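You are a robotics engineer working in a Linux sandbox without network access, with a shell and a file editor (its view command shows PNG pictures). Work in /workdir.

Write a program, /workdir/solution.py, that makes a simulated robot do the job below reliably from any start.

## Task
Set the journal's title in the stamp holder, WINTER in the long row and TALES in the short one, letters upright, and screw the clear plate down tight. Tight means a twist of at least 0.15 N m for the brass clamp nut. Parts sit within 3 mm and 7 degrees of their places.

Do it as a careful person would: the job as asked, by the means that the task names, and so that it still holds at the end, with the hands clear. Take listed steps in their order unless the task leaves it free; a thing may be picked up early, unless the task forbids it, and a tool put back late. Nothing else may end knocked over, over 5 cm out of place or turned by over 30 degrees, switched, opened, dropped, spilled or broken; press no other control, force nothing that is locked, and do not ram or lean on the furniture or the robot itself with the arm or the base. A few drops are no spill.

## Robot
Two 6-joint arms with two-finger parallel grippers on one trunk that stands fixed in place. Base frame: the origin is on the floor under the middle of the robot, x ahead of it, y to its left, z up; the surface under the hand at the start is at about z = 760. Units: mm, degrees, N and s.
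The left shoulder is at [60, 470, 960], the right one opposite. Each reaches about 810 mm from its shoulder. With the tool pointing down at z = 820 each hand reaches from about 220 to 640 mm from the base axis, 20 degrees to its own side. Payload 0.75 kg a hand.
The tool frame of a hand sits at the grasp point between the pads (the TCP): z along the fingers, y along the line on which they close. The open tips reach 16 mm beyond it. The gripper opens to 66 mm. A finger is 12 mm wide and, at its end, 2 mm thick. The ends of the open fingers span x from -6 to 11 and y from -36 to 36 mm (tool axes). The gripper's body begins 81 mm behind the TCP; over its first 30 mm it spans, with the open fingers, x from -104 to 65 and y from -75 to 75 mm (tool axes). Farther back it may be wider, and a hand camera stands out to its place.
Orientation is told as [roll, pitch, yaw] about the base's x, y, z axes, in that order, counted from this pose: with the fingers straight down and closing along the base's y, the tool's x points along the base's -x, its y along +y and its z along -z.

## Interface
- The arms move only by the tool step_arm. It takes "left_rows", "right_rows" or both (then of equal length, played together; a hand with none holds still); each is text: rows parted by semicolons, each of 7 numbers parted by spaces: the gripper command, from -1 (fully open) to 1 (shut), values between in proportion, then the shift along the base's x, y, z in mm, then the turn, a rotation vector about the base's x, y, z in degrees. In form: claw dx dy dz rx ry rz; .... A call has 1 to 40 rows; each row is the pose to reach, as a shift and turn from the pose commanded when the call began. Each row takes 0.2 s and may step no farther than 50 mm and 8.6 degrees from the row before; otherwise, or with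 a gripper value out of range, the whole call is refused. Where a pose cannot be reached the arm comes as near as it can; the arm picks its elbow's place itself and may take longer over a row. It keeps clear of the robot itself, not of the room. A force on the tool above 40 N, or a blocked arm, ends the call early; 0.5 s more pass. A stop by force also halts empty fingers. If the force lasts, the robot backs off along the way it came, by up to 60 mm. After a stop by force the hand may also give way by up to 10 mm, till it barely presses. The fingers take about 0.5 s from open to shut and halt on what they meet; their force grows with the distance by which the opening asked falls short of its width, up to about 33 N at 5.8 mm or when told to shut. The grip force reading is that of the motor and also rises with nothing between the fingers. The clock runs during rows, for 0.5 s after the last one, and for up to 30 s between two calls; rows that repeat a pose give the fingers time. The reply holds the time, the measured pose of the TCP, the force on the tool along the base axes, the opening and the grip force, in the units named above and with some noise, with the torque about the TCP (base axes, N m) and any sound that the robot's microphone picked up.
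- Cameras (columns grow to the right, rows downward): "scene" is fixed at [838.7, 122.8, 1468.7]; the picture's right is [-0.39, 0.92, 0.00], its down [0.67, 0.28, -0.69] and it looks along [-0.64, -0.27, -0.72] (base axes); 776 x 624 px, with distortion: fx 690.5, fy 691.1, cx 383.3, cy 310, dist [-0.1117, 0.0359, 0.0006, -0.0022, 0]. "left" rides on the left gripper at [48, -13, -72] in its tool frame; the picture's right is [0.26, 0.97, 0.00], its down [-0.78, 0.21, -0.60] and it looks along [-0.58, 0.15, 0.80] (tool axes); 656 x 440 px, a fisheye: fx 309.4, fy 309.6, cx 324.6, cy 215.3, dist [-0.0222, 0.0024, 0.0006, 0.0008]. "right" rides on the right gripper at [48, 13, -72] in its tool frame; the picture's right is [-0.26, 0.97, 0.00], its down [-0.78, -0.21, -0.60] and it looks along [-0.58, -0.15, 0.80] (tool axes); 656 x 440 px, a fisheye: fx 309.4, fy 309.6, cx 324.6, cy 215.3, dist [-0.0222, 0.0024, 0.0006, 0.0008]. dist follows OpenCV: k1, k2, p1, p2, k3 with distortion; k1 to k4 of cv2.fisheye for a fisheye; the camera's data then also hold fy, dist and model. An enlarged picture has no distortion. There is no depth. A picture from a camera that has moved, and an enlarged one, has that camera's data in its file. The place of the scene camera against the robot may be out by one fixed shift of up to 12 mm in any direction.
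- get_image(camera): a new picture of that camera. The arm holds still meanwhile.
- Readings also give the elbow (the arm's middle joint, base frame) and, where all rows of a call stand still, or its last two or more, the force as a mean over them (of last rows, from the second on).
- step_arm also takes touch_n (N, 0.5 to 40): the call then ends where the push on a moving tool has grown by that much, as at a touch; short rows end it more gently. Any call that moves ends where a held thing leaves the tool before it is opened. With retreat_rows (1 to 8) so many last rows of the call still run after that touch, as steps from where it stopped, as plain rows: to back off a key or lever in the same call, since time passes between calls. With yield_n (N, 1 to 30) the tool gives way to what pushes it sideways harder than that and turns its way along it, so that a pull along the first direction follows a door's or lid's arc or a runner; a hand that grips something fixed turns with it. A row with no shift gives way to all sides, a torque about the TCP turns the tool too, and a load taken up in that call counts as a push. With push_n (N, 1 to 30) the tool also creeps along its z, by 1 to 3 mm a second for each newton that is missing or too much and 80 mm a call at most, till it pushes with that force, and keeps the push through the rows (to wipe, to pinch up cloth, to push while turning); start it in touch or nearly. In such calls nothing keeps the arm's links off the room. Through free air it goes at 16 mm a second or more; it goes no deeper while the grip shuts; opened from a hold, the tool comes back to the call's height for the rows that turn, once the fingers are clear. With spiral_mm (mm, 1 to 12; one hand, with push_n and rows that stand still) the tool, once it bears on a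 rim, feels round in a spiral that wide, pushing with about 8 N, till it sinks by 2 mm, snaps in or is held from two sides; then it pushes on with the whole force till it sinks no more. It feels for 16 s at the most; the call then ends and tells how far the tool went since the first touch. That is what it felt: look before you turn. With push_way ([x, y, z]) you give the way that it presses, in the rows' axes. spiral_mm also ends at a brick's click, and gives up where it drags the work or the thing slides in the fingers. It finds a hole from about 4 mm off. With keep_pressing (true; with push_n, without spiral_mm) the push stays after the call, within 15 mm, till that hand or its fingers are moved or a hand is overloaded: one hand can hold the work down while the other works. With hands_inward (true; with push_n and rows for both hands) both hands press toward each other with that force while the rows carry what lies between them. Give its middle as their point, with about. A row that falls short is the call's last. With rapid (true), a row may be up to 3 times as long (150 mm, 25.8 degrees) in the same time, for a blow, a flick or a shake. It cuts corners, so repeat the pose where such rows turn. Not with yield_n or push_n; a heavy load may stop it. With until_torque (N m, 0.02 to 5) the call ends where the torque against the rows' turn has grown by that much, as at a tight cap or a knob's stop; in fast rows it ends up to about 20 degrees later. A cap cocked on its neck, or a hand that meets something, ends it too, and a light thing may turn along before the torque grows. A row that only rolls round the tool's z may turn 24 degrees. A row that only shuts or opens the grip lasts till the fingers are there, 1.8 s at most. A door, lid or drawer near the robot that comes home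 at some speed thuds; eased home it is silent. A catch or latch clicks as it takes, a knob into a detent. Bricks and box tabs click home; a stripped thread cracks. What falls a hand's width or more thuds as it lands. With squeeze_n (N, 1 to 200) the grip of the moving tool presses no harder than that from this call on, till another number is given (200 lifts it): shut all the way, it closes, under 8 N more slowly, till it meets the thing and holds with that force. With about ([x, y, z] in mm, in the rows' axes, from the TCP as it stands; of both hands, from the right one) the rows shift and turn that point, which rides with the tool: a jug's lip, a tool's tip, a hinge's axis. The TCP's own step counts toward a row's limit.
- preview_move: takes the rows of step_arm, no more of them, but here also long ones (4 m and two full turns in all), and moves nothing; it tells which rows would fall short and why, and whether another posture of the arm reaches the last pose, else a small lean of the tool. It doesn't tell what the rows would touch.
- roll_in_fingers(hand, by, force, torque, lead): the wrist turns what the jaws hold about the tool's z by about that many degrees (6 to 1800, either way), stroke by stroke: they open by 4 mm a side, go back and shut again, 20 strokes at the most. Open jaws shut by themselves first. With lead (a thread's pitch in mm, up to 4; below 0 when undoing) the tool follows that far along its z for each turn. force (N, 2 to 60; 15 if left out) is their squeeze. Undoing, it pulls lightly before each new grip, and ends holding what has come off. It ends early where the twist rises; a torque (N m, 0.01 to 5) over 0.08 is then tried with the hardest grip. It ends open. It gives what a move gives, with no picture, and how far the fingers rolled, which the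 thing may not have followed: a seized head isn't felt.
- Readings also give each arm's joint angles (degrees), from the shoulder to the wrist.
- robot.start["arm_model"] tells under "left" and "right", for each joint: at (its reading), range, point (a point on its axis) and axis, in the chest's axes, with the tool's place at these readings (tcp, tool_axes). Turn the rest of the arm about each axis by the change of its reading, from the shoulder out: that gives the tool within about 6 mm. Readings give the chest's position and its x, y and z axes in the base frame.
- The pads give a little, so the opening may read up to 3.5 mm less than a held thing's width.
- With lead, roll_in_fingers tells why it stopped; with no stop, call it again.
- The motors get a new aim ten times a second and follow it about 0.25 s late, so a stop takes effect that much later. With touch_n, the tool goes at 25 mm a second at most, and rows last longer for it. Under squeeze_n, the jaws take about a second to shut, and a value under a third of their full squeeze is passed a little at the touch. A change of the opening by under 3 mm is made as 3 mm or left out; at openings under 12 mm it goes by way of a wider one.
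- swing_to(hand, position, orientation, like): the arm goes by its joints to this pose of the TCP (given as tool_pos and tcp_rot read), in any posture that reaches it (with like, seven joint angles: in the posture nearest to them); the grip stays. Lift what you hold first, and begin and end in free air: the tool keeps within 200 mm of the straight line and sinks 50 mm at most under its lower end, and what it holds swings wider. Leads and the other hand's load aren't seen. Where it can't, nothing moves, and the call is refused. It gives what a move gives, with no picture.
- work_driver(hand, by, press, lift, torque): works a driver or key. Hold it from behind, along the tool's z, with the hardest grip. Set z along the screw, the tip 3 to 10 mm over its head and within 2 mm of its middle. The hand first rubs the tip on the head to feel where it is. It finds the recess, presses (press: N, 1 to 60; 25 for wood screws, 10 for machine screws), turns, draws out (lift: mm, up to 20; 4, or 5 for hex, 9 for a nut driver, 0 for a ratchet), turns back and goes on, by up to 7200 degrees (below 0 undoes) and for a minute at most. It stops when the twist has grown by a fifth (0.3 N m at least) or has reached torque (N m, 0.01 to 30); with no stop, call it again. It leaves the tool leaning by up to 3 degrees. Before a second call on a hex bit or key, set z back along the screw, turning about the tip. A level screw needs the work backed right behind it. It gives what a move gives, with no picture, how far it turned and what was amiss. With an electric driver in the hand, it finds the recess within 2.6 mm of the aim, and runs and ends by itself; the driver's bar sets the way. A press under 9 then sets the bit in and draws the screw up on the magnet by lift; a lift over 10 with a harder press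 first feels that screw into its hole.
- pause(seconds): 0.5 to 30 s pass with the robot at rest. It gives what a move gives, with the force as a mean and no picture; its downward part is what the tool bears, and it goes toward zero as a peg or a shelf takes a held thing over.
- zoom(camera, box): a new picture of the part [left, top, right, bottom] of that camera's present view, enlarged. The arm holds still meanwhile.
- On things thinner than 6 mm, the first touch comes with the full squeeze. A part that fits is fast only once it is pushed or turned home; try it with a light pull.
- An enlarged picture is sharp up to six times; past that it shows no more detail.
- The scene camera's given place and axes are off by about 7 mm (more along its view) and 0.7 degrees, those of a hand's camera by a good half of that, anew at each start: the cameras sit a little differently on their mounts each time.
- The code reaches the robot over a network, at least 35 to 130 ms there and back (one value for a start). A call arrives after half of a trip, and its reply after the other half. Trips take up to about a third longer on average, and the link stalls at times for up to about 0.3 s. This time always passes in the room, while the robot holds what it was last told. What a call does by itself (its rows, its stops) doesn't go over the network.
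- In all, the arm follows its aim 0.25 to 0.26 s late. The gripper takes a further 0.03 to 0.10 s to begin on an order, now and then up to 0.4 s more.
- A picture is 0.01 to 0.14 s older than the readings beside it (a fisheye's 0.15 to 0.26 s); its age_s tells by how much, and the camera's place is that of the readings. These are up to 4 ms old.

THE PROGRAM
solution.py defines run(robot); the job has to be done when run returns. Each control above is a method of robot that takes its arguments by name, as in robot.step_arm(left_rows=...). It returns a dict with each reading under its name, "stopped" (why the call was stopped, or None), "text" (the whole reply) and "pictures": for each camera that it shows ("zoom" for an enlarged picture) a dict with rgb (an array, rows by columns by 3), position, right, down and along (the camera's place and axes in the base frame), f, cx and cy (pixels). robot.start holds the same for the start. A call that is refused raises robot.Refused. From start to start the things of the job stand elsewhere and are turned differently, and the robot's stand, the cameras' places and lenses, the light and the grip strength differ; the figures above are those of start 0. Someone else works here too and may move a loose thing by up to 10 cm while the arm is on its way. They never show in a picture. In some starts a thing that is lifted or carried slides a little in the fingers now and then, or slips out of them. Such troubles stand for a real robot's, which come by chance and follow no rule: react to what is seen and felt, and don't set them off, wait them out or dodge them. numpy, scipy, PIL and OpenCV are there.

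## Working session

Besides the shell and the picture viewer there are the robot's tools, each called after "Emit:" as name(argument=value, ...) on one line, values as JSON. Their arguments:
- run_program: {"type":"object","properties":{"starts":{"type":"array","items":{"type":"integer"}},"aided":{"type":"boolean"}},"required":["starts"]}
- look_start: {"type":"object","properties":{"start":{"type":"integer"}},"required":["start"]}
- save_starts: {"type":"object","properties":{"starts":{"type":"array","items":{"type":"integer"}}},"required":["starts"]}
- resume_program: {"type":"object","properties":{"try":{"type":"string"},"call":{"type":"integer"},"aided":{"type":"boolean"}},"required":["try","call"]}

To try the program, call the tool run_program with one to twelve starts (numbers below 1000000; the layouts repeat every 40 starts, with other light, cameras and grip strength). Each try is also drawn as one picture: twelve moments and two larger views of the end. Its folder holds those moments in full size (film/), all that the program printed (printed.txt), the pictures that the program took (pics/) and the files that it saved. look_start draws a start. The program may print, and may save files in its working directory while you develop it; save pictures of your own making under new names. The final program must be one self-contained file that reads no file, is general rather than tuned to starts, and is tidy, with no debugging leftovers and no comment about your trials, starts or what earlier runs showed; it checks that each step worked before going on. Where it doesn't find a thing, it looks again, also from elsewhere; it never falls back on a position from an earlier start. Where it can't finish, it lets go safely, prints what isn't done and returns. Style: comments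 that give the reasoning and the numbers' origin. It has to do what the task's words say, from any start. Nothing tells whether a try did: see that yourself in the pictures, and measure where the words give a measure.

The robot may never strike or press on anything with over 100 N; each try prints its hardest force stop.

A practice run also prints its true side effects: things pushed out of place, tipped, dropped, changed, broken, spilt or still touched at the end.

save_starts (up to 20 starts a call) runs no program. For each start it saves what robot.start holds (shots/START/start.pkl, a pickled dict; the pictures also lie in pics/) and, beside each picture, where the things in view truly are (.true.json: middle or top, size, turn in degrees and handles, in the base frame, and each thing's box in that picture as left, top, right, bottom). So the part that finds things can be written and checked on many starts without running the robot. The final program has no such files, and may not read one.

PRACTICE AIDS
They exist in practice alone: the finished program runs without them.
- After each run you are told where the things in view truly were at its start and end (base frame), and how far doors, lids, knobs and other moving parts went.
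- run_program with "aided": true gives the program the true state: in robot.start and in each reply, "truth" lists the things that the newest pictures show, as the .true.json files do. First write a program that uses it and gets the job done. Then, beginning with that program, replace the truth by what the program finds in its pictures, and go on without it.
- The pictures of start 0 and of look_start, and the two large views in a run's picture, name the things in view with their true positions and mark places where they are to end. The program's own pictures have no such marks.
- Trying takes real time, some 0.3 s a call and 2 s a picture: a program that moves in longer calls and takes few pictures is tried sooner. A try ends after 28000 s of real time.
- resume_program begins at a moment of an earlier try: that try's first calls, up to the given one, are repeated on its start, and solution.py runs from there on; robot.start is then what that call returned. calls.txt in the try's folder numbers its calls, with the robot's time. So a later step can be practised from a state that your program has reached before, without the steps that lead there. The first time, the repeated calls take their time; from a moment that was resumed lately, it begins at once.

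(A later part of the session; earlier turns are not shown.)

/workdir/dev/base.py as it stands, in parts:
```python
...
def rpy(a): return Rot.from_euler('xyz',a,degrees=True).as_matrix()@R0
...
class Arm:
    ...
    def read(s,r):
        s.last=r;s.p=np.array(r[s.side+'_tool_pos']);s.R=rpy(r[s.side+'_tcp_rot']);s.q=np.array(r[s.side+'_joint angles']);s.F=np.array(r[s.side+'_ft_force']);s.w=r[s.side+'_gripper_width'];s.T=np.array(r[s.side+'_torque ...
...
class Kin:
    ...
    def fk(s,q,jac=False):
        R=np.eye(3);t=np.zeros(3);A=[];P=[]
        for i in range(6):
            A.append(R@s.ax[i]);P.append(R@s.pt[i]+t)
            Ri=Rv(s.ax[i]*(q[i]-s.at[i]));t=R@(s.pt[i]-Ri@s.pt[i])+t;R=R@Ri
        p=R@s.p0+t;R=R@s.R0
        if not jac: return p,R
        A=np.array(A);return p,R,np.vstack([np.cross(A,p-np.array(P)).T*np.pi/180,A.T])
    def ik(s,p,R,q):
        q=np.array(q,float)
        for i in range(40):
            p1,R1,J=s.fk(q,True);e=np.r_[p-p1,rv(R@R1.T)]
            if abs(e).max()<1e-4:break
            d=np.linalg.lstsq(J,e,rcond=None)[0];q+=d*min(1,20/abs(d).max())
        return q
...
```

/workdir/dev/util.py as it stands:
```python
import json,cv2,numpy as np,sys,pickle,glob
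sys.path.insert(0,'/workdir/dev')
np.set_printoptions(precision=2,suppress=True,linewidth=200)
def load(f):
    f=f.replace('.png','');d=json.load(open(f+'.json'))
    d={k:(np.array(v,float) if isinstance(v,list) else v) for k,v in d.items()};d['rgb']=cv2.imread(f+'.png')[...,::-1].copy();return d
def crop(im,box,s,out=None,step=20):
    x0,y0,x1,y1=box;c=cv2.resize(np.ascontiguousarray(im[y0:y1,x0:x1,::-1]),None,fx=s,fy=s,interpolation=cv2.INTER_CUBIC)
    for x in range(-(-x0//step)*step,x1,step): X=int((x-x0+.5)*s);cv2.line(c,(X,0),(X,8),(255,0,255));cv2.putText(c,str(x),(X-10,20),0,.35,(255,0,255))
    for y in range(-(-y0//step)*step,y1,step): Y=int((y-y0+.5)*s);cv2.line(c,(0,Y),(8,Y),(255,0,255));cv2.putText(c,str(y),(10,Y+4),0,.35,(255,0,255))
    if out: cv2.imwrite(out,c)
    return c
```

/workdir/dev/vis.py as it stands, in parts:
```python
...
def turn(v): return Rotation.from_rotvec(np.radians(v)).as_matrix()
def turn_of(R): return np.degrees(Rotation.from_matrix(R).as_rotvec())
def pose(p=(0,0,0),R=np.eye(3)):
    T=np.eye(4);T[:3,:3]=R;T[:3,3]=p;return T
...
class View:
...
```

View /workdir/dev/p.png

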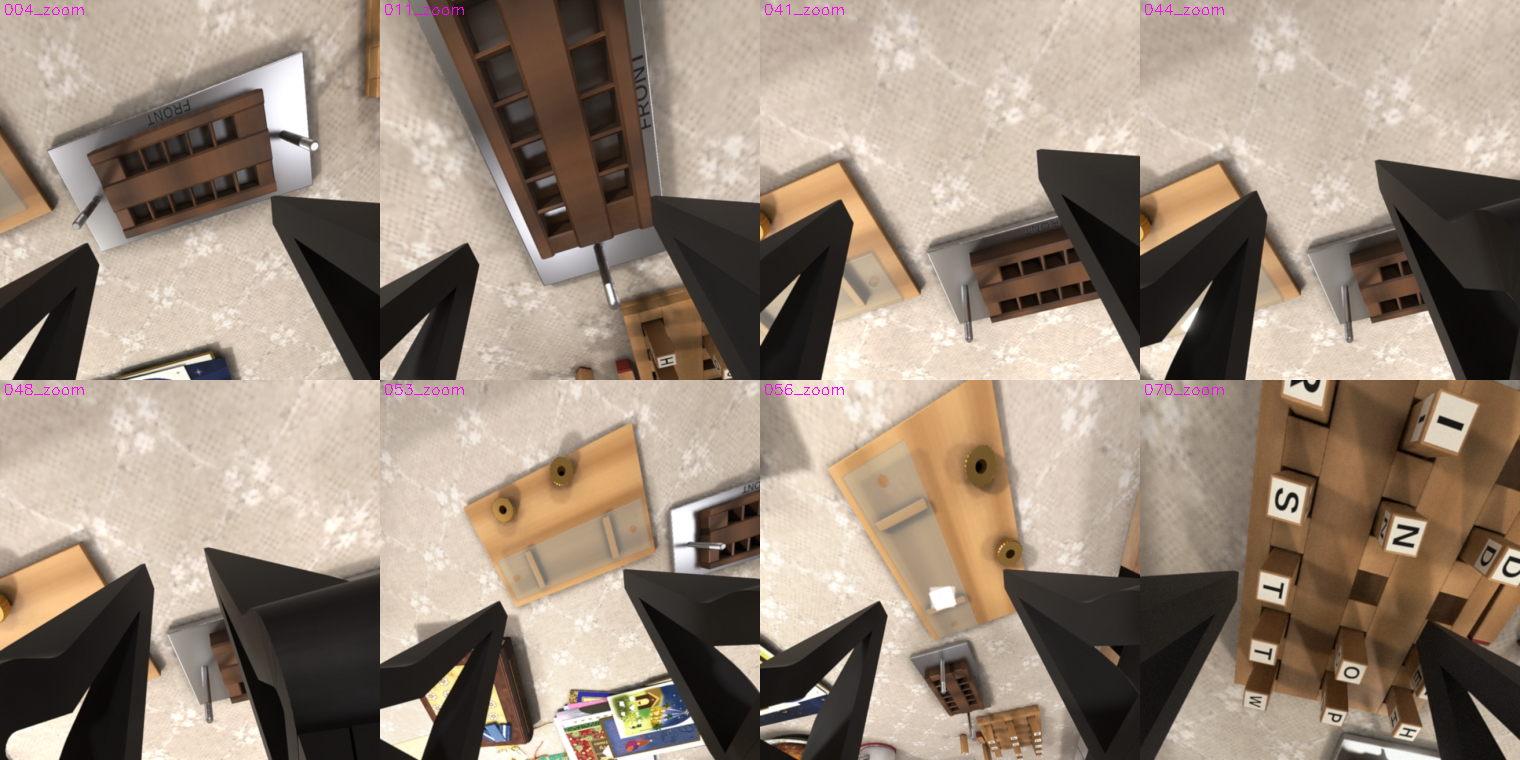

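```bash
cd /workdir/dev; cat > t_arm.py <<'E'
from util import *;from vis import *;from base import Kin,rpy
from scipy.optimize import least_squares
hold=pickle.load(open('hold.pkl','rb'));D={}
for s,k,f,T,H in hold:
    L=pickle.load(open(f'../runs/008_start{s}/log.pkl','rb')) if s not in D else D[s]['L']
    d=D.setdefault(s,dict(L=L,kin=Kin(L['start'],'right'),obs=[]));e=L['log'][k];r=e['read']
    tool=pose(r['right_tool_pos'],rpy(r['right_tcp_rot']));q=np.array(r['right_joint angles'])[[0,1,3,4,5,6]]
    cam=View(e['pic']).read;M=inv(tool)@cam
    if k==0: print(s,'mount',M[:3,3],turn_of(M[:3,:3]),'fk',d['kin'].fk(q)[0]-tool[:3,3])
    d['obs'].append((d['kin'].ik(tool[:3,3],tool[:3,:3],q),M,T,H))
pickle.dump({s:dict(kin=d['kin'],obs=d['obs']) for s,d in D.items()},open('arm.pkl','wb'))
print(d['L']['start']['arm_model']['right'])
def frames(kin,q):
    R=np.eye(3);t=np.zeros(3);A=[];P=[]
    for i in range(6):
        A.append(R@kin.ax[i]);P.append(R@kin.pt[i]+t);Ri=turn(kin.ax[i]*(q[i]-kin.at[i]));t=R@(kin.pt[i]-Ri@kin.pt[i])+t;R=R@Ri
    return np.array(A),np.array(P),R@kin.p0+t
def res(x,d,sc):
    out=[]
    for q,M,T,H in d['obs']:
        C=pose(*d['kin'].fk(q+x[:6]))@M@pose(x[6:9],turn(x[9:12]));T=T.copy();T[:3,3]=at(T,(0,0,24))*sc
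        E=C@T;out.append(np.r_[E[:3,3]-H[:3,3]-(0,0,24),turn_of(E[:3,:3]@H[:3,:3].T)])
    return np.array(out)
for sc in (1,.98):
  for s,d in D.items():
    r=least_squares(lambda x:np.r_[(res(x,d,sc)*[1,1,1,2,2,2]).ravel(),x[:6]/3,x[6:9]/3,x[9:]/.4],np.zeros(12),loss='soft_l1')
    print(sc,s,r.x,'rms',np.sqrt((res(r.x,d,sc)**2).mean(0)))
    if s==0 and sc<1:print(np.c_[res(r.x,d,sc),[o[0] for o in d['obs']]])
E
python3 t_arm.py
```

```text
Traceback (most recent call last):
  File "/workdir/dev/t_arm.py", line 5, in <module>
    L=pickle.load(open(f'../runs/008_start{s}/log.pkl','rb')) if s not in D else D[s]['L']
                  ~~~~^^^^^^^^^^^^^^^^^^^^^^^^^^^^^^^^^^^^^^
FileNotFoundError: [Errno 2] No such file or directory: '../runs/008_start0/log.pkl'
```

```bash
cd /workdir; ls runs/008_start0 runs/008_start1 runs/008_start3 runs/008_start21; sed -n 1,14p runs/008_start0/calls.txt | cut -c1-250; cat runs/008_start0/pics/004_zoom.json; tail -5 runs/008_start0/printed.txt
```

```text
runs/008_start0:
calls.txt
film
film.png
pics
printed.txt
solution.py

runs/008_start1:
calls.txt
film
film.png
pics
printed.txt
solution.py

runs/008_start21:
calls.txt
film
film.png
pics
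printed.txt
solution.py

runs/008_start3:
calls.txt
film
film.png
pics
printed.txt
solution.py
1 1.7 s swing_to
2 2.8 s swing_to
3 3.9 s pause
4 4.1 s zoom
5 6.1 s swing_to
6 7.2 s pause
7 7.3 s zoom
8 8.4 s swing_to
9 9.5 s pause
10 9.7 s zoom
11 10.8 s swing_to
12 12.0 s pause
13 12.1 s zoom
14 15.2 s swing_to
{"position": [390.3, -130.9, 995.2], "right": [0.2622, 0.9647, -0.0219], "down": [0.7842, -0.1998, 0.5875], "along": [0.5624, -0.1712, -0.8089], "f": 493.4, "cx": 318.6, "cy": 488.0, "age_s": 0.232}    return self._answer()
           ~~~~~~~~~~~~^^
Refused: it found no way there; nothing moved
```

```bash
cd /workdir/dev; python3 - <<'E'
s=open('t_arm.py').read()
a=s.index('for s,k,f,T,H in hold:');b=s.index('def frames')
s=s[:a]+'''for s,k,f,T,H in hold:
    if s not in D:
        S=pickle.load(open(f'../shots/{s}/start.pkl','rb'));M=inv(pose(S['right_tool_pos'],rpy(S['right_tcp_rot'])))@View(S['pictures']['right']).read
        D[s]=dict(kin=Kin(S,'right'),obs=[],M=M,q0=np.array(S['right_joint angles'])[[0,1,3,4,5,6]]);print(s,'mount',M[:3,3],turn_of(M[:3,:3]))
    d=D[s];tool=View(load(f)).read@inv(d['M'])
    d['obs'].append((d['kin'].ik(tool[:3,3],tool[:3,:3],d['q0']),d['M'],T,H))
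pickle.dump(D,open('arm.pkl','wb'))
print(S['arm_model']['right'])
'''+s[b:]
open('t_arm.py','w').write(s)
E
python3 t_arm.py
```

```text
0 mount [ 48.78  12.37 -71.86] [-25.72 -33.38 100.8 ]
1 mount [ 47.51  12.58 -72.27] [-25.8  -33.44 100.75]
3 mount [ 48.11  13.46 -72.37] [-25.68 -33.36 100.74]
7 mount [ 48.88  12.49 -72.03] [-25.69 -33.32 100.76]
10 mount [ 47.56  12.46 -72.15] [-25.65 -33.31 100.84]
21 mount [ 47.46  12.3  -72.29] [-25.64 -33.48 100.81]
{'at': [17.53, 14.08, 0.0, 81.71, -0.1, 85.05, 17.37], 'range': [[-175.0, 175.0], [-104.0, 70.0], [0.0, 0.0], [2.0, 178.0], [-175.0, 175.0], [-105.0, 126.0], [-175.0, 175.0]], 'point': [[60.0, -470.0, -48.0], [60.0, -470.0, 0.0], [60.0, -470.0, 0.0], [184.7, -430.6, 276.5], [374.4, -370.7, 256.3], [469.3, -340.7, 246.3], [467.9, -341.4, 141.5]], 'axis': [[0.0, 0.0, 1.0], [-0.3012, 0.9536, 0.0], [0.0, 0.0, 0.0], [-0.3012, 0.9536, 0.0], [0.9487, 0.2997, -0.1008], [-0.3014, 0.9535, -0.0018], [-0.0133, -0.0061, -0.9999]], 'slides': [False, False, False, False, False, False, False], 'tcp': [466.7, -341.9, 46.5], 'tool_axes': [[-0.9999, -0.0021, 0.0126], [-0.0022, 1.0, -0.006], [-0.0126, -0.0061, -0.9999]]}
1 0 [-1.32 -0.13 -0.02  3.78 -0.2   0.81  1.8   0.89 -2.24 -0.14 -0.1  -0.09] rms [0.35 0.59 0.55 0.87 1.63 0.13]
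1 1 [ 0.31  0.38 -0.68 -0.32  0.38 -2.6  -0.27 -0.77 -6.83 -0.14 -0.36 -0.3 ] rms [ 0.57 10.02  1.04  0.89  1.55  0.25]
1 3 [-0.84  0.42 -0.52  1.46  1.14 -5.04 -2.1   0.09  0.45 -0.45 -0.28 -0.22] rms [0.28 0.51 0.62 0.84 1.73 0.07]
1 7 [ 0.86  0.05  0.3  -3.09 -0.67 -0.39 -2.95 -2.2   5.31 -0.59  0.17  0.16] rms [1.05 6.8  6.22 2.97 4.08 1.06]
1 10 [-0.43  0.93 -1.15  0.79  1.39 -1.67  0.2  -2.66 -6.03  0.02 -0.47 -0.35] rms [0.22 7.62 1.21 0.99 1.44 0.19]
1 21 [-0.49  0.22  0.8   1.64 -1.35 -4.33  5.15 -0.28  0.54 -0.68 -0.25 -0.35] rms [2.42 6.87 0.66 1.38 1.95 0.24]
0.98 0 [-1.32  0.14  0.05  3.77 -0.45  0.8   1.72  1.17 -1.11 -0.14 -0.09 -0.08] rms [0.56 0.63 0.58 0.9  1.62 0.12]
[[ -0.13  -0.31   0.32  -0.38  -2.     0.03  40.77  32.02  69.59  -0.13  79.86  41.12]
 [ -0.18   1.5    0.23  -2.06  -2.3   -0.09  40.98  31.94  69.66  -0.22  79.52 -48.69]
 [  0.63   0.38  -0.59  -1.43   0.83  -0.1   42.16  42.79  64.15  -0.21  74.49 -47.88]
 [ -0.41  -0.89  -0.71  -0.02   0.23  -0.1   42.17  36.07  80.65  -0.23  65.52 -47.74]
 [  0.46  -0.18  -0.55   0.52   2.91  -0.11  40.9   34.98  73.15   0.06  74.49 130.36]
 [ -0.23   0.17  -0.44   0.6   -1.64   0.07  42.42  36.1   68.4   -0.02  76.43  87.83]
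 [ -1.32   0.28   0.6    0.44  -1.84   0.29  40.29  36.26  69.28   9.21  86.74  38.94]
 [  0.53  -0.39   0.51  -0.32  -0.37  -0.09  39.53  33.01  76.43  -1.88  63.12  10.27]
 [  0.53   0.51   1.09  -0.85   0.9    0.06  39.7   48.07  47.99   9.27  96.27 -49.67]
 [ -0.01  -0.33  -0.23   0.11   0.78  -0.08  42.37  33.2   79.42  -0.01  69.48 -92.25]]
0.98 1 [ 0.29  0.62 -0.6  -0.33  0.12 -2.61 -0.26 -0.51 -5.53 -0.13 -0.35 -0.29] rms [0.72 9.95 0.8  0.91 1.54 0.23]
0.98 3 [-0.84  0.7  -0.38  1.44  0.77 -5.04 -2.13  0.49  1.47 -0.42 -0.26 -0.21] rms [0.55 0.49 0.82 0.86 1.72 0.08]
0.98 7 [ 0.89  0.34  0.41 -3.15 -0.99 -0.34 -2.93 -1.49  5.53 -0.65  0.19  0.18] rms [1.07 6.74 5.7  2.98 4.07 1.06]
0.98 10 [-0.43  1.16 -1.04  0.79  1.12 -1.67  0.18 -2.13 -4.98  0.02 -0.46 -0.34] rms [0.48 7.46 1.14 0.97 1.43 0.18]
0.98 21 [-0.52  0.5   1.03  1.68 -1.85 -4.4   5.06  0.54  1.16 -0.66 -0.26 -0.36] rms [2.55 6.93 0.6  1.38 1.94 0.24]
```

```bash
mkdir -p /workdir/src; cd /workdir/dev; cat > kin0.py <<'E'
from vis import *
def rz(a): c,s=np.cos(np.radians(a)),np.sin(np.radians(a));return np.array([[c,-s,0],[s,c,0],[0,0,1]])
def ry(a): c,s=np.cos(np.radians(a)),np.sin(np.radians(a));return np.array([[c,0,s],[0,1,0],[-s,0,c]])
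def rx(a): c,s=np.cos(np.radians(a)),np.sin(np.radians(a));return np.array([[1,0,0],[0,c,-s],[0,s,c]])
def wrap(a): return (a+180)%360-180
DOWN=np.diag([-1.,1,-1])
def read_pose(r,side): return pose(r[side+'_tool_pos'],Rotation.from_euler('xyz',r[side+'_tcp_rot'],degrees=True).as_matrix()@DOWN)
def forward(S,q):
    A=rz(q[0]);F=A@ry(q[1]+q[2]);R=F@rz(q[3])@ry(q[4])@rz(q[5])
    return pose(S+A@ry(q[1])@(60,0,300)+300*F[:,2]+199.8*R[:,2],R)
def solve(S,T):
    w=T[:3,3]-199.8*T[:3,2]-S;d=np.linalg.norm(w);u=np.hypot(60,300);a=np.degrees(np.arctan2(w[1],w[0]))
    lean=np.degrees(np.arctan2(np.hypot(w[0],w[1]),w[2]));ac=lambda c:np.degrees(np.arccos(np.clip(c,-1,1)))
    s=lean-ac((u*u+d*d-300**2)/(2*u*d))-np.degrees(np.arctan2(60,300));f=lean+ac((300**2+d*d-u*u)/(600*d))
    W=(rz(a)@ry(f)).T@T[:3,:3]
    return np.array([a,s,f-s,np.degrees(np.arctan2(W[1,2],W[0,2])),ac(W[2,2]),np.degrees(np.arctan2(W[2,1],-W[2,0]))])
def tool(x,y,z,roll=0,pitch=0,yaw=0): return pose((x,y,z),rx(roll)@ry(pitch)@rz(yaw)@DOWN)
class A0:
    def __init__(s,robot,side,log):
        s.r=robot;s.side=side;s.log=log;st=robot.start;s.S=np.array(st['chest position']).round()+st['arm_model'][side]['point'][1]
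        s.read(st);s.g=-1;s.cmd=s.q.copy();s.swing(s.T@pose((0,0,5)))
    def read(s,r): s.last=r;s.T=read_pose(r,s.side);s.q=solve(s.S,s.T)
    def swing(s,T):
        s.read(s.r.swing_to(hand=s.side,position=T[:3,3].tolist(),orientation=Rotation.from_matrix(T[:3,:3]@DOWN).as_euler('xyz',degrees=True).tolist()));s.cmd=solve(s.S,T)
    def send(s,qs,tag='',**kw):
        for i in range(0,len(qs),40):
            C=forward(s.S,s.cmd);Ts=[forward(s.S,q) for q in qs[i:i+40]];q0=s.q
            t=';'.join(' '.join('%.3f'%x for x in [s.g,*(T[:3,3]-C[:3,3]),*turn_of(T[:3,:3]@C[:3,:3].T)]) for T in Ts)
            r=s.r.step_arm(**{s.side+'_rows':t},**kw);s.read(r);s.cmd=np.array(qs[i:i+40][-1])
            s.log.append(dict(tag=tag,side=s.side,cmd=s.cmd,q0=q0,q=s.q,qr=r[s.side+'_joint angles'],F=r[s.side+'_ft_force'],Tq=r[s.side+'_torque'],t=r['time'],stopped=r['stopped']))
    def to(s,q,tag='',hold=1,mm=30):
        n=int(max(1,np.ceil((abs(q-s.cmd)*[9,9,7,4,4,0]).sum()/mm),np.ceil(abs(q-s.cmd).sum()/8)))
        s.send([s.cmd+(q-s.cmd)*k/n for k in range(1,n+1)]+[q]*hold,tag)
E
cat > build.py <<'E'
import sys,re
out=[]
for f in sys.argv[1:]:
    out.append(re.sub(r'^from (vis|lab|kin0|geo|see|arm|parts|job) import \*\n','',open(f).read(),flags=re.M))
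open('/workdir/solution.py','w').write('\n'.join(out))
E
cat > e1.py <<'E'
import pickle,traceback
def run(robot):
    log=[];pics=[]
    try: go(robot,log,pics)
    except Exception: print(traceback.format_exc()[-400:])
    pickle.dump(dict(log=log,pics=pics,start={k:v for k,v in robot.start.items() if k!='pictures'},cams={k:{a:b for a,b in v.items() if a!='rgb'} for k,v in robot.start['pictures'].items()}),open('log.pkl','wb'))
def go(robot,log,pics):
    l=A0(robot,'left',log);a=A0(robot,'right',log);rng=np.random.default_rng(0)
    tr=robot.start['truth'];pl=[t for t in tr if 'plate' in t['name']][0]
    hy={-475:-240,-425:-190,-375:-140,-325:-90}[min([-475,-425,-375,-325],key=lambda v:abs(v-pl['centre'][1]))]
    def shot(arm,box,tag):
        r=robot.pause(seconds=.5);arm.read(r);z=robot.zoom(camera=arm.side,box=box)
        pics.append(dict(tag=tag,side=arm.side,pic=z['pictures']['zoom'],T=arm.T,w=r[arm.side+'_gripper_width'],truth=z.get('truth'),hy=hy))
    def view(arm,P,z,roll,pitch,yaw,box,tag):
        T=tool(*P,roll,pitch,yaw)@pose((0,0,-z));q=solve(arm.S,T)
        if q[2]<16 or abs(q[5])>170 or not 15<q[4]<120: return
        arm.to(q+(0,-1.1,-.45,0,0,0),'big');shot(arm,box,tag)
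    B=[178,0,478,300]
    l.to(solve(l.S,tool(330,300,950)))
    for dx,dy,z,r,p,y in ((0,0,120,0,0,0),(0,0,120,0,0,90),(0,0,60,0,0,90),(0,0,90,0,0,-90),(0,0,90,0,-30,0),(0,0,90,35,0,90),(0,0,100,25,-25,-90),(0,0,100,-25,0,90),(0,0,100,0,25,0),(0,0,90,25,-25,170),(0,0,100,20,-35,30),(0,0,100,-15,-30,-30),(0,0,100,30,10,60)):
        view(a,(440+dx,hy+dy,790),z,r,p,y,B,'holder')
    a.to(solve(a.S,tool(330,hy-10,880)))
    for w in (66,40,26,14):
        a.g=1-2*w/66;a.to(a.cmd,hold=4);shot(a,[178,30,478,330],'fingers')
    a.g=-1
    # friction: staircases in joint space
    a.to(solve(a.S,tool(440,hy,900,yaw=90)))
    for step,n in ((.15,20),(-.15,26),(.5,8),(-.5,8)):
        for i in range(n): a.to(a.cmd+step*np.array([1,1,1,1,1,1]),'stair',hold=0)
    a.to(solve(a.S,tool(300,-330,1000)))
    for z,r,p,y in ((130,0,0,0),(100,0,0,-90),(100,0,0,90),(60,0,0,-90),(90,0,-30,0),(90,-35,0,-90),(100,-25,-25,90),(100,25,0,-90),(100,0,25,0),(90,-25,-25,-170),(100,-20,-35,-30),(100,15,-30,30),(100,-30,10,-60)):
        view(l,(370,hy+225,810),z,r,p,y,[198,10,458,270],'rack')
    l.to(solve(l.S,tool(330,hy+440,880)))
    for w in (66,40,26,14):
        l.g=1-2*w/66;l.to(l.cmd,hold=4);shot(l,[178,30,478,330],'fingers')
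E
python3 build.py vis.py kin0.py e1.py; python3 - <<'E'
from util import *;from kin0 import *
for s in (0,5,28):
  S=pickle.load(open(f'../shots/{s}/start.pkl','rb'))
  for side in('left','right'):
    sh=np.array(S['chest position']).round()+S['arm_model'][side]['point'][1];T=read_pose(S,side);q=solve(sh,T);print(sh,q,S[side+'_joint angles'],abs(forward(sh,q)-T).max().round(4))
E
```

```text
[ 60. 470. 960.] [-59.9   10.79  70.58   0.06  99.52 -59.69] [59.9, 10.9, 0.0, 70.5, 0.0, 99.6, 59.6] 0.0
[  60. -470.  960.] [52.47 18.52 71.72 -0.09 90.7  52.27] [52.5, 18.7, 0.0, 71.6, 0.0, 90.8, 52.2] 0.0
[ 60. 470. 960.] [-51.75  15.47  81.54  -0.1   83.83 -51.54] [51.7, 15.5, 0.0, 81.5, 0.1, 83.9, 51.5] 0.0
[  60. -470.  960.] [50.38  7.9  76.19  0.08 96.75 50.19] [50.4, 8.0, 0.0, 76.1, 0.1, 96.8, 50.1] 0.0
[ 60. 470. 960.] [-51.84  15.67  76.8    0.03  88.52 -51.53] [51.8, 15.8, 0.0, 76.7, 0.0, 88.5, 51.5] 0.0
[  60. -470.  960.] [50.07  5.83 83.19  0.14 91.75 49.87] [50.1, 5.9, 0.0, 83.1, 0.1, 91.8, 49.8] 0.0
```

```bash
cd /workdir/dev; sed -i 's/(60,0,300)/(59.55,0,300)/; s/hypot(60,300)/hypot(59.55,300)/; s/arctan2(60,300)/arctan2(59.55,300)/' kin0.py; python3 build.py vis.py kin0.py e1.py
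```

```text
(no output)
```

Emit:
run_program(starts=[0,1,3,7,10,21], aided=true)

```text
start 0: the program ran to its end; ended at 285 s after 161 calls; force stops 0; side effects: none; picture: runs/009_start0/film.png
truly, at the start (base frame, mm): letter a stamp middle [446.0, 147.0, 781.0], turned -137.0 degrees; letter e stamp middle [487.0, 72.0, 781.0], turned 144.0 degrees; letter e stamp middle [416.0, 51.0, 787.0], turned -90.0 degrees; letter i stamp middle [370.0, 153.0, 787.0], turned -90.0 degrees; letter l stamp middle [448.0, 89.0, 767.0], turned 92.0 degrees; letter n stamp middle [370.0, 119.0, 787.0], turned -85.0 degrees; letter r stamp middle [324.0, 153.0, 787.0], turned -90.0 degrees; letter s stamp middle [324.0, 119.0, 787.0], turned -90.0 degrees; letter t stamp middle [324.0, 85.0, 787.0], turned -90.0 degrees; letter t stamp middle [324.0, 51.0, 787.0], turned -90.0 degrees; letter w stamp middle [324.0, 17.0, 787.0], turned -90.0 degrees; clear clamp plate middle [406.0, -358.0, 779.0], turned -86.0 degrees; brass clamp nut middle [325.0, -346.0, 775.0], turned -117.0 degrees; brass clamp nut middle [338.0, -418.0, 775.0], turned -139.0 degrees; letter p stamp middle [370.0, 17.0, 787.0], turned -90.0 degrees; stamp holder middle [440.0, -140.0, 793.0], turned -90.0 degrees
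truly, at the end (base frame, mm): letter a stamp middle [446.0, 147.0, 781.0], turned -137.0 degrees; letter e stamp middle [487.0, 72.0, 781.0], turned 144.0 degrees; letter e stamp middle [416.0, 51.0, 787.0], turned -90.0 degrees; letter i stamp middle [370.0, 153.0, 787.0], turned -90.0 degrees; letter l stamp middle [448.0, 89.0, 767.0], turned 92.0 degrees; letter n stamp middle [370.0, 119.0, 787.0], turned -85.0 degrees; letter r stamp middle [324.0, 153.0, 787.0], turned -90.0 degrees; letter s stamp middle [324.0, 119.0, 787.0], turned -90.0 degrees; letter t stamp middle [324.0, 85.0, 787.0], turned -90.0 degrees; letter t stamp middle [324.0, 51.0, 787.0], turned -90.0 degrees; letter w stamp middle [324.0, 17.0, 787.0], turned -90.0 degrees; clear clamp plate middle [406.0, -358.0, 779.0], turned -86.0 degrees; brass clamp nut middle [325.0, -346.0, 775.0], turned -117.0 degrees; brass clamp nut middle [338.0, -418.0, 775.0], turned -139.0 degrees; letter d stamp middle [416.0, 119.0, 787.0], turned -90.0 degrees; letter stand middle [370.0, 85.0, 768.0], turned -90.0 degrees

start 1: the program ran to its end; ended at 272 s after 161 calls; force stops 0; side effects: none; picture: runs/009_start1/film.png
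truly, at the start (base frame, mm): letter a stamp middle [416.0, 153.0, 787.0], turned -90.0 degrees; letter e stamp middle [416.0, 85.0, 787.0], turned -90.0 degrees; letter e stamp middle [416.0, 51.0, 787.0], turned -90.0 degrees; letter i stamp middle [472.0, 56.0, 781.0], turned -136.0 degrees; letter l stamp middle [448.0, 177.0, 781.0], turned -57.0 degrees; letter n stamp middle [370.0, 85.0, 787.0], turned -90.0 degrees; letter r stamp middle [324.0, 153.0, 787.0], turned -90.0 degrees; letter s stamp middle [324.0, 119.0, 787.0], turned -90.0 degrees; letter t stamp middle [324.0, 85.0, 787.0], turned -90.0 degrees; letter t stamp middle [324.0, 51.0, 787.0], turned -90.0 degrees; letter w stamp middle [307.0, -12.0, 781.0], turned -10.0 degrees; clear clamp plate middle [377.0, -360.0, 779.0], turned -93.0 degrees; brass clamp nut middle [318.0, -355.0, 775.0], turned 68.0 degrees; brass clamp nut middle [315.0, -407.0, 775.0], turned -159.0 degrees; letter d stamp middle [416.0, 119.0, 787.0], turned -90.0 degrees; letter o stamp middle [370.0, 51.0, 787.0], turned -90.0 degrees
truly, at the end (base frame, mm): letter a stamp middle [416.0, 153.0, 787.0], turned -90.0 degrees; letter e stamp middle [416.0, 85.0, 787.0], turned -90.0 degrees; letter e stamp middle [416.0, 51.0, 787.0], turned -90.0 degrees; letter i stamp middle [472.0, 56.0, 781.0], turned -136.0 degrees; letter l stamp middle [448.0, 177.0, 781.0], turned -57.0 degrees; letter n stamp middle [370.0, 85.0, 787.0], turned -90.0 degrees; letter r stamp middle [324.0, 153.0, 787.0], turned -90.0 degrees; letter s stamp middle [324.0, 119.0, 787.0], turned -90.0 degrees; letter t stamp middle [324.0, 85.0, 787.0], turned -90.0 degrees; letter t stamp middle [324.0, 51.0, 787.0], turned -90.0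 degrees; letter w stamp middle [307.0, -12.0, 781.0], turned -10.0 degrees; clear clamp plate middle [377.0, -360.0, 779.0], turned -93.0 degrees; brass clamp nut middle [318.0, -355.0, 775.0], turned 68.0 degrees; brass clamp nut middle [315.0, -407.0, 775.0], turned -159.0 degrees; letter d stamp middle [416.0, 119.0, 787.0], turned -90.0 degrees; small parts board middle [349.0, -358.0, 768.0], turned -93.0 degrees

start 3: the program ran to its end; ended at 268 s after 159 calls; force stops 0; side effects: none; picture: runs/009_start3/film.png
truly, at the start (base frame, mm): letter a stamp middle [416.0, 53.0, 787.0], turned -90.0 degrees; letter e stamp middle [416.0, -15.0, 787.0], turned -90.0 degrees; letter e stamp middle [467.0, 56.0, 767.0], turned -72.0 degrees; letter i stamp middle [370.0, 53.0, 787.0], turned -90.0 degrees; letter l stamp middle [457.0, -39.0, 781.0], turned 142.0 degrees; letter n stamp middle [498.0, -48.0, 781.0], turned 28.0 degrees; letter r stamp middle [324.0, 53.0, 787.0], turned -90.0 degrees; letter s stamp middle [324.0, 19.0, 787.0], turned -90.0 degrees; letter t stamp middle [446.0, 3.0, 781.0], turned 20.0 degrees; letter t stamp middle [324.0, -49.0, 787.0], turned -90.0 degrees; letter w stamp middle [264.0, -38.0, 767.0], turned -144.0 degrees; clear clamp plate middle [380.0, -477.0, 779.0], turned -93.0 degrees; brass clamp nut middle [315.0, -439.0, 775.0], turned -93.0 degrees; brass clamp nut middle [475.0, -519.0, 767.0], turned 1.0 degrees; letter d stamp middle [416.0, 19.0, 787.0], turned -90.0 degrees; letter o stamp middle [370.0, -49.0, 787.0], turned -90.0 degrees
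truly, at the end (base frame, mm): letter a stamp middle [416.0, 53.0, 787.0], turned -90.0 degrees; letter e stamp middle [416.0, -15.0, 787.0], turned -90.0 degrees; letter e stamp middle [467.0, 56.0, 767.0], turned -72.0 degrees; letter i stamp middle [370.0, 53.0, 787.0], turned -90.0 degrees; letter l stamp middle [457.0, -39.0, 781.0], turned 142.0 degrees; letter n stamp middle [498.0, -48.0, 781.0], turned 28.0 degrees; letter r stamp middle [324.0, 53.0, 787.0], turned -90.0 degrees; letter s stamp middle [324.0, 19.0, 787.0], turned -90.0 degrees; letter t stamp middle [446.0, 3.0, 781.0], turned 20.0 degrees; letter t stamp middle [324.0, -49.0, 787.0], turned -90.0 degrees; letter w stamp middle [264.0, -38.0, 767.0], turned -144.0 degrees; clear clamp plate middle [380.0, -477.0, 779.0], turned -93.0 degrees; brass clamp nut middle [315.0, -439.0, 775.0], turned -93.0 degrees; brass clamp nut middle [475.0, -519.0, 767.0], turned 1.0 degrees; letter d stamp middle [416.0, 19.0, 787.0], turned -90.0 degrees; letter stand middle [370.0, -15.0, 768.0], turned -90.0 degrees

start 7: the program ran to its end; ended at 272 s after 161 calls; force stops 0; side effects: none; picture: runs/009_start7/film.png
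truly, at the start (base frame, mm): letter a stamp middle [416.0, 153.0, 787.0], turned -90.0 degrees; letter e stamp middle [465.0, 119.0, 767.0], turned 180.0 degrees; letter e stamp middle [416.0, 51.0, 787.0], turned -90.0 degrees; letter i stamp middle [370.0, 153.0, 787.0], turned -90.0 degrees; letter l stamp middle [370.0, 119.0, 787.0], turned -90.0 degrees; letter n stamp middle [370.0, 85.0, 787.0], turned -90.0 degrees; letter r stamp middle [324.0, 153.0, 787.0], turned -90.0 degrees; letter s stamp middle [471.0, 54.0, 781.0], turned 67.0 degrees; letter t stamp middle [448.0, 178.0, 781.0], turned 12.0 degrees; letter t stamp middle [324.0, 51.0, 787.0], turned -90.0 degrees; letter w stamp middle [324.0, 17.0, 787.0], turned -90.0 degrees; clear clamp plate middle [374.0, -363.0, 779.0], turned -96.0 degrees; brass clamp nut middle [447.0, -400.0, 767.0], turned -168.0 degrees; brass clamp nut middle [317.0, -349.0, 775.0], turned -140.0 degrees; letter o stamp middle [370.0, 51.0, 787.0], turned -90.0 degrees; letter d stamp middle [416.0, 119.0, 787.0], turned -90.0 degrees
truly, at the end (base frame, mm): letter a stamp middle [416.0, 153.0, 787.0], turned -90.0 degrees; letter e stamp middle [465.0, 119.0, 767.0], turned 180.0 degrees; letter e stamp middle [416.0, 51.0, 787.0], turned -90.0 degrees; letter i stamp middle [370.0, 153.0, 787.0], turned -90.0 degrees; letter l stamp middle [370.0, 119.0, 787.0], turned -90.0 degrees; letter n stamp middle [370.0, 85.0, 787.0], turned -90.0 degrees; letter r stamp middle [324.0, 153.0, 787.0], turned -90.0 degrees; letter s stamp middle [471.0, 54.0, 781.0], turned 67.0 degrees; letter t stamp middle [448.0, 178.0, 781.0], turned 12.0 degrees; letter t stamp middle [324.0, 51.0, 787.0], turned -90.0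 degrees; letter w stamp middle [324.0, 17.0, 787.0], turned -90.0 degrees; clear clamp plate middle [374.0, -363.0, 779.0], turned -96.0 degrees; brass clamp nut middle [447.0, -400.0, 767.0], turned -168.0 degrees; brass clamp nut middle [317.0, -349.0, 775.0], turned -140.0 degrees; letter d stamp middle [416.0, 119.0, 787.0], turned -90.0 degrees; small parts board middle [346.0, -360.0, 768.0], turned -96.0 degrees

start 10: the program ran to its end; ended at 284 s after 161 calls; force stops 0; side effects: none; picture: runs/009_start10/film.png
truly, at the start (base frame, mm): letter a stamp middle [406.0, 156.0, 787.0], turned -91.0 degrees; letter e stamp middle [405.0, 88.0, 787.0], turned -91.0 degrees; letter e stamp middle [493.0, 61.0, 781.0], turned -24.0 degrees; letter i stamp middle [360.0, 156.0, 787.0], turned -91.0 degrees; letter l stamp middle [360.0, 122.0, 787.0], turned -91.0 degrees; letter n stamp middle [450.0, 116.0, 781.0], turned 8.0 degrees; letter r stamp middle [453.0, 61.0, 767.0], turned -4.0 degrees; letter s stamp middle [314.0, 123.0, 787.0], turned -91.0 degrees; letter t stamp middle [481.0, 160.0, 781.0], turned -88.0 degrees; letter t stamp middle [313.0, 55.0, 787.0], turned -91.0 degrees; letter w stamp middle [312.0, 21.0, 787.0], turned -91.0 degrees; clear clamp plate middle [380.0, -351.0, 779.0], turned -90.0 degrees; brass clamp nut middle [309.0, -428.0, 775.0], turned 22.0 degrees; brass clamp nut middle [457.0, -386.0, 767.0], turned -23.0 degrees; letter o stamp middle [359.0, 54.0, 787.0], turned -91.0 degrees; letter d stamp middle [406.0, 122.0, 787.0], turned -91.0 degrees
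truly, at the end (base frame, mm): letter a stamp middle [406.0, 156.0, 787.0], turned -91.0 degrees; letter e stamp middle [405.0, 88.0, 787.0], turned -91.0 degrees; letter e stamp middle [493.0, 61.0, 781.0], turned -24.0 degrees; letter i stamp middle [360.0, 156.0, 787.0], turned -91.0 degrees; letter l stamp middle [360.0, 122.0, 787.0], turned -91.0 degrees; letter n stamp middle [450.0, 116.0, 781.0], turned 8.0 degrees; letter r stamp middle [453.0, 61.0, 767.0], turned -4.0 degrees; letter s stamp middle [314.0, 123.0, 787.0], turned -91.0 degrees; letter t stamp middle [481.0, 160.0, 781.0], turned -88.0 degrees; letter t stamp middle [313.0, 55.0, 787.0], turned -91.0 degrees; letter w stamp middle [312.0, 21.0, 787.0], turned -91.0 degrees; clear clamp plate middle [380.0, -351.0, 779.0], turned -90.0 degrees; brass clamp nut middle [309.0, -428.0, 775.0], turned 22.0 degrees; brass clamp nut middle [457.0, -386.0, 767.0], turned -23.0 degrees; letter d stamp middle [406.0, 122.0, 787.0], turned -91.0 degrees; letter stand middle [359.0, 88.0, 768.0], turned -91.0 degrees

start 21: the program ran to its end; ended at 260 s after 159 calls; force stops 0; side effects: none; picture: runs/009_start21/film.png
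truly, at the start (base frame, mm): letter a stamp middle [416.0, 53.0, 787.0], turned -90.0 degrees; letter e stamp middle [416.0, -15.0, 787.0], turned -90.0 degrees; letter e stamp middle [482.0, -45.0, 781.0], turned 0.0 degrees; letter i stamp middle [370.0, 53.0, 787.0], turned -90.0 degrees; letter l stamp middle [370.0, 19.0, 787.0], turned -90.0 degrees; letter n stamp middle [370.0, -15.0, 787.0], turned -90.0 degrees; letter r stamp middle [324.0, 53.0, 787.0], turned -90.0 degrees; letter s stamp middle [324.0, 19.0, 787.0], turned -90.0 degrees; letter t stamp middle [471.0, 46.0, 767.0], turned 81.0 degrees; letter t stamp middle [446.0, -12.0, 781.0], turned 15.0 degrees; letter w stamp middle [274.0, -11.0, 767.0], turned -28.0 degrees; clear clamp plate middle [374.0, -482.0, 779.0], turned -84.0 degrees; brass clamp nut middle [446.0, -441.0, 767.0], turned -68.0 degrees; brass clamp nut middle [316.0, -555.0, 775.0], turned 35.0 degrees; stamp holder middle [440.0, -240.0, 793.0], turned -90.0 degrees; letter d stamp middle [416.0, 19.0, 787.0], turned -90.0 degrees
truly, at the end (base frame, mm): letter a stamp middle [416.0, 53.0, 787.0], turned -90.0 degrees; letter e stamp middle [416.0, -15.0, 787.0], turned -90.0 degrees; letter e stamp middle [482.0, -45.0, 781.0], turned 0.0 degrees; letter i stamp middle [370.0, 53.0, 787.0], turned -90.0 degrees; letter l stamp middle [370.0, 19.0, 787.0], turned -90.0 degrees; letter n stamp middle [370.0, -15.0, 787.0], turned -90.0 degrees; letter r stamp middle [324.0, 53.0, 787.0], turned -90.0 degrees; letter s stamp middle [324.0, 19.0, 787.0], turned -90.0 degrees; letter t stamp middle [471.0, 46.0, 767.0], turned 81.0 degrees; letter t stamp middle [446.0, -12.0, 781.0], turned 15.0 degrees; letter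 w stamp middle [274.0, -11.0, 767.0], turned -28.0 degrees; clear clamp plate middle [374.0, -482.0, 779.0], turned -84.0 degrees; brass clamp nut middle [446.0, -441.0, 767.0], turned -68.0 degrees; brass clamp nut middle [316.0, -555.0, 775.0], turned 35.0 degrees; letter d stamp middle [416.0, 19.0, 787.0], turned -90.0 degrees; letter stand middle [370.0, -15.0, 768.0], turned -90.0 degrees
```

```bash
cd /workdir/dev; cat plot.py; cat > t_fr.py <<'E'
from util import *;from plot import *
P=[]
for s in(0,1,3):
    L=pickle.load(open(f'../runs/009_start{s}/log.pkl','rb'))['log'];S=[e for e in L if e['tag']=='stair']
    c=np.array([e['cmd'] for e in S]);q=np.array([e['q'] for e in S]);q-=c[0];c-=c[0]
    for j in range(6):
        im=np.full((220,220,3),255,np.uint8);f=lambda a,b:(int(40+a*40),int(110-(b-(q[:,j].mean()))*40))
        for k in range(len(c)): cv2.circle(im,f(c[k,j],q[k,j]),2,(0,0,255) if k<20 else (255,0,0) if k<46 else (0,150,0) if k<54 else (0,0,0),-1)
        cv2.rectangle(im,(0,0),(219,219),(0,0,0));P.append(im)
cv2.imwrite('p.png',np.vstack([np.hstack(P[i:i+6]) for i in(0,6,12)]))
for s in (0,1):
  L=pickle.load(open(f'../runs/009_start{s}/log.pkl','rb'))['log']
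  for e in [e for e in L if e['tag']=='big'][:13]: print(e['q'].round(0),np.sign(e['q']-e['q0']).astype(int),e['cmd']-e['q'])
E
python3 t_fr.py
```

```text
import numpy as np,cv2
COL=[(255,0,0),(0,160,0),(0,0,255),(200,0,200),(0,150,200),(0,0,0),(150,150,0),(100,100,100)]
def panel(series,title='',w=420,h=280,lines=True):
    im=np.full((h,w,3),255,np.uint8)
    X=np.concatenate([s[0] for s in series]);Y=np.concatenate([s[1] for s in series])
    x0,x1,y0,y1=X.min(),X.max()+1e-9,Y.min(),Y.max()+1e-9
    f=lambda x,y:(int(45+(x-x0)/(x1-x0)*(w-55)),int(h-20-(y-y0)/(y1-y0)*(h-40)))
    for v in np.linspace(y0,y1,5): cv2.line(im,f(x0,v),f(x1,v),(225,225,225));cv2.putText(im,'%.2f'%v,(0,f(x0,v)[1]),0,.4,(0,0,0))
    for v in np.linspace(x0,x1,5): cv2.putText(im,'%.1f'%v,(f(v,y0)[0]-20,h-4),0,.4,(0,0,0))
    for k,(x,y) in enumerate(series):
        p=[f(a,b) for a,b in zip(x,y)]
        for i,q in enumerate(p):
            cv2.circle(im,q,2,COL[k%8],-1)
            if i and lines: cv2.line(im,p[i-1],q,COL[k%8],1,16)
    cv2.putText(im,title,(50,14),0,.5,(0,0,0));return im
def grid(ims,n):
    ims=list(ims)
    while len(ims)%n: ims.append(ims[0]*0)
    return np.vstack([np.hstack(ims[i:i+n]) for i in range(0,len(ims),n)])
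[41. 32. 72. -0. 76. 41.] [-1  1 -1 -1 -1 -1] [-0.31 -0.16 -1.03  0.12  0.07 -0.23]
[ 41.  32.  71.  -0.  76. -49.] [-1  1 -1  1 -1 -1] [-0.11 -0.64 -0.42  0.11  0.09 -0.34]
[ 41.  36.  75.  -0.  68. -49.] [ 1  1  1  1 -1 -1] [-0.12 -0.51  0.19  0.08 -0.23 -0.26]
[ 41.  35.  74.  -0.  72. 131.] [-1 -1 -1 -1  1  1] [-0.06 -2.15 -0.63  0.09  0.1   0.1 ]
[ 54.  22. 105. -37.  42.  81.] [ 1 -1  1 -1 -1 -1] [ 0.14 -1.76  0.08 -0.28 -0.27 -0.07]
[ 24.  23. 104.  46.  47. -97.] [-1  1 -1  1  1 -1] [-0.28 -0.16 -0.9  -0.08  0.39  0.14]
[ 42.  51.  47.   1.  93. -59.] [ 1  1 -1 -1  1  1] [ 0.09  0.12 -1.8  -0.09  0.8  -0.08]
[ 50.  62.  24. -17. 112. -44.] [ 1  1 -1 -1  1  1] [-0.   -0.16 -1.29 -0.07  0.54  0.18]
[ 50.  30.  91. -53.  49.  46.] [-1 -1  1 -1 -1  1] [-0.16 -2.04  0.03 -0.2  -0.6   0.05]
[ 50.  12. 125. -70.  16.  90.] [-1 -1  1 -1 -1  1] [-0.11 -1.45  0.11 -0.8  -0.41  0.88]
[ 60.  29.  91. -38.  62. 105.] [ 1  1 -1  1  1  1] [ 0.19 -0.3  -0.71 -0.19 -0.05  0.3 ]
[ 23.  30.  88.  35.  64. -56.] [-1  1 -1  1  1 -1] [-0.19 -0.27 -1.03  0.33  0.47 -0.36]
[-51.  29.  71.  -0.  80. -51.] [-1  1 -1 -1  1 -1] [-0.15 -0.28 -0.98  0.02  0.21 -0.15]
[41. 32. 71.  0. 77. 41.] [-1  1 -1 -1 -1 -1] [-0.09 -0.54 -0.67 -0.01 -0.2   0.01]
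[ 41.  32.  71.  -0.  76. -49.] [ 1  1 -1 -1 -1 -1] [-0.1  -0.56 -0.61  0.12  0.06 -0.13]
[ 41.  36.  76.  -0.  68. -49.] [-1  1  1  1 -1 -1] [-0.07 -0.54  0.18  0.09 -0.33 -0.1 ]
[ 41.  35.  74.   0.  71. 131.] [-1 -1 -1  1  1  1] [-0.05 -1.88 -0.74 -0.08  0.22  0.47]
[ 54.  22. 105. -37.  42.  80.] [ 1 -1  1 -1 -1 -1] [ 0.28 -1.64  0.14 -0.6  -0.21  0.27]
[ 23.  23. 104.  46.  47. -97.] [-1  1 -1  1  1 -1] [-0.17 -0.3  -0.54  0.35  0.15 -0.26]
[ 42.  51.  46.   1.  94. -59.] [ 1  1 -1 -1  1  1] [ 0.16 -0.39 -0.92 -0.11  0.34  0.08]
[ 50.  63.  23. -17. 112. -44.] [ 1  1 -1 -1  1  1] [ 0.04 -0.45 -1.03 -0.06  0.43  0.22]
[ 50.  30.  91. -52.  48.  46.] [-1 -1  1 -1 -1  1] [-0.1  -1.87 -0.13 -0.33 -0.11  0.01]
[ 50.  12. 125. -69.  16.  89.] [-1 -1  1 -1 -1  1] [-0.14 -1.32  0.1  -1.56 -0.37  1.62]
[ 60.  29.  91. -38.  61. 105.] [ 1  1 -1  1  1  1] [ 0.16 -0.23 -1.08  0.15  0.58  0.04]
[ 23.  30.  88.  35.  64. -56.] [-1  1 -1  1  1 -1] [-0.19 -0.31 -0.84  0.35  0.06 -0.11]
[-51.  29.  71.  -0.  80. -51.] [-1  1 -1  1  1 -1] [-0.16 -0.36 -0.87  0.02  0.18 -0.16]
```

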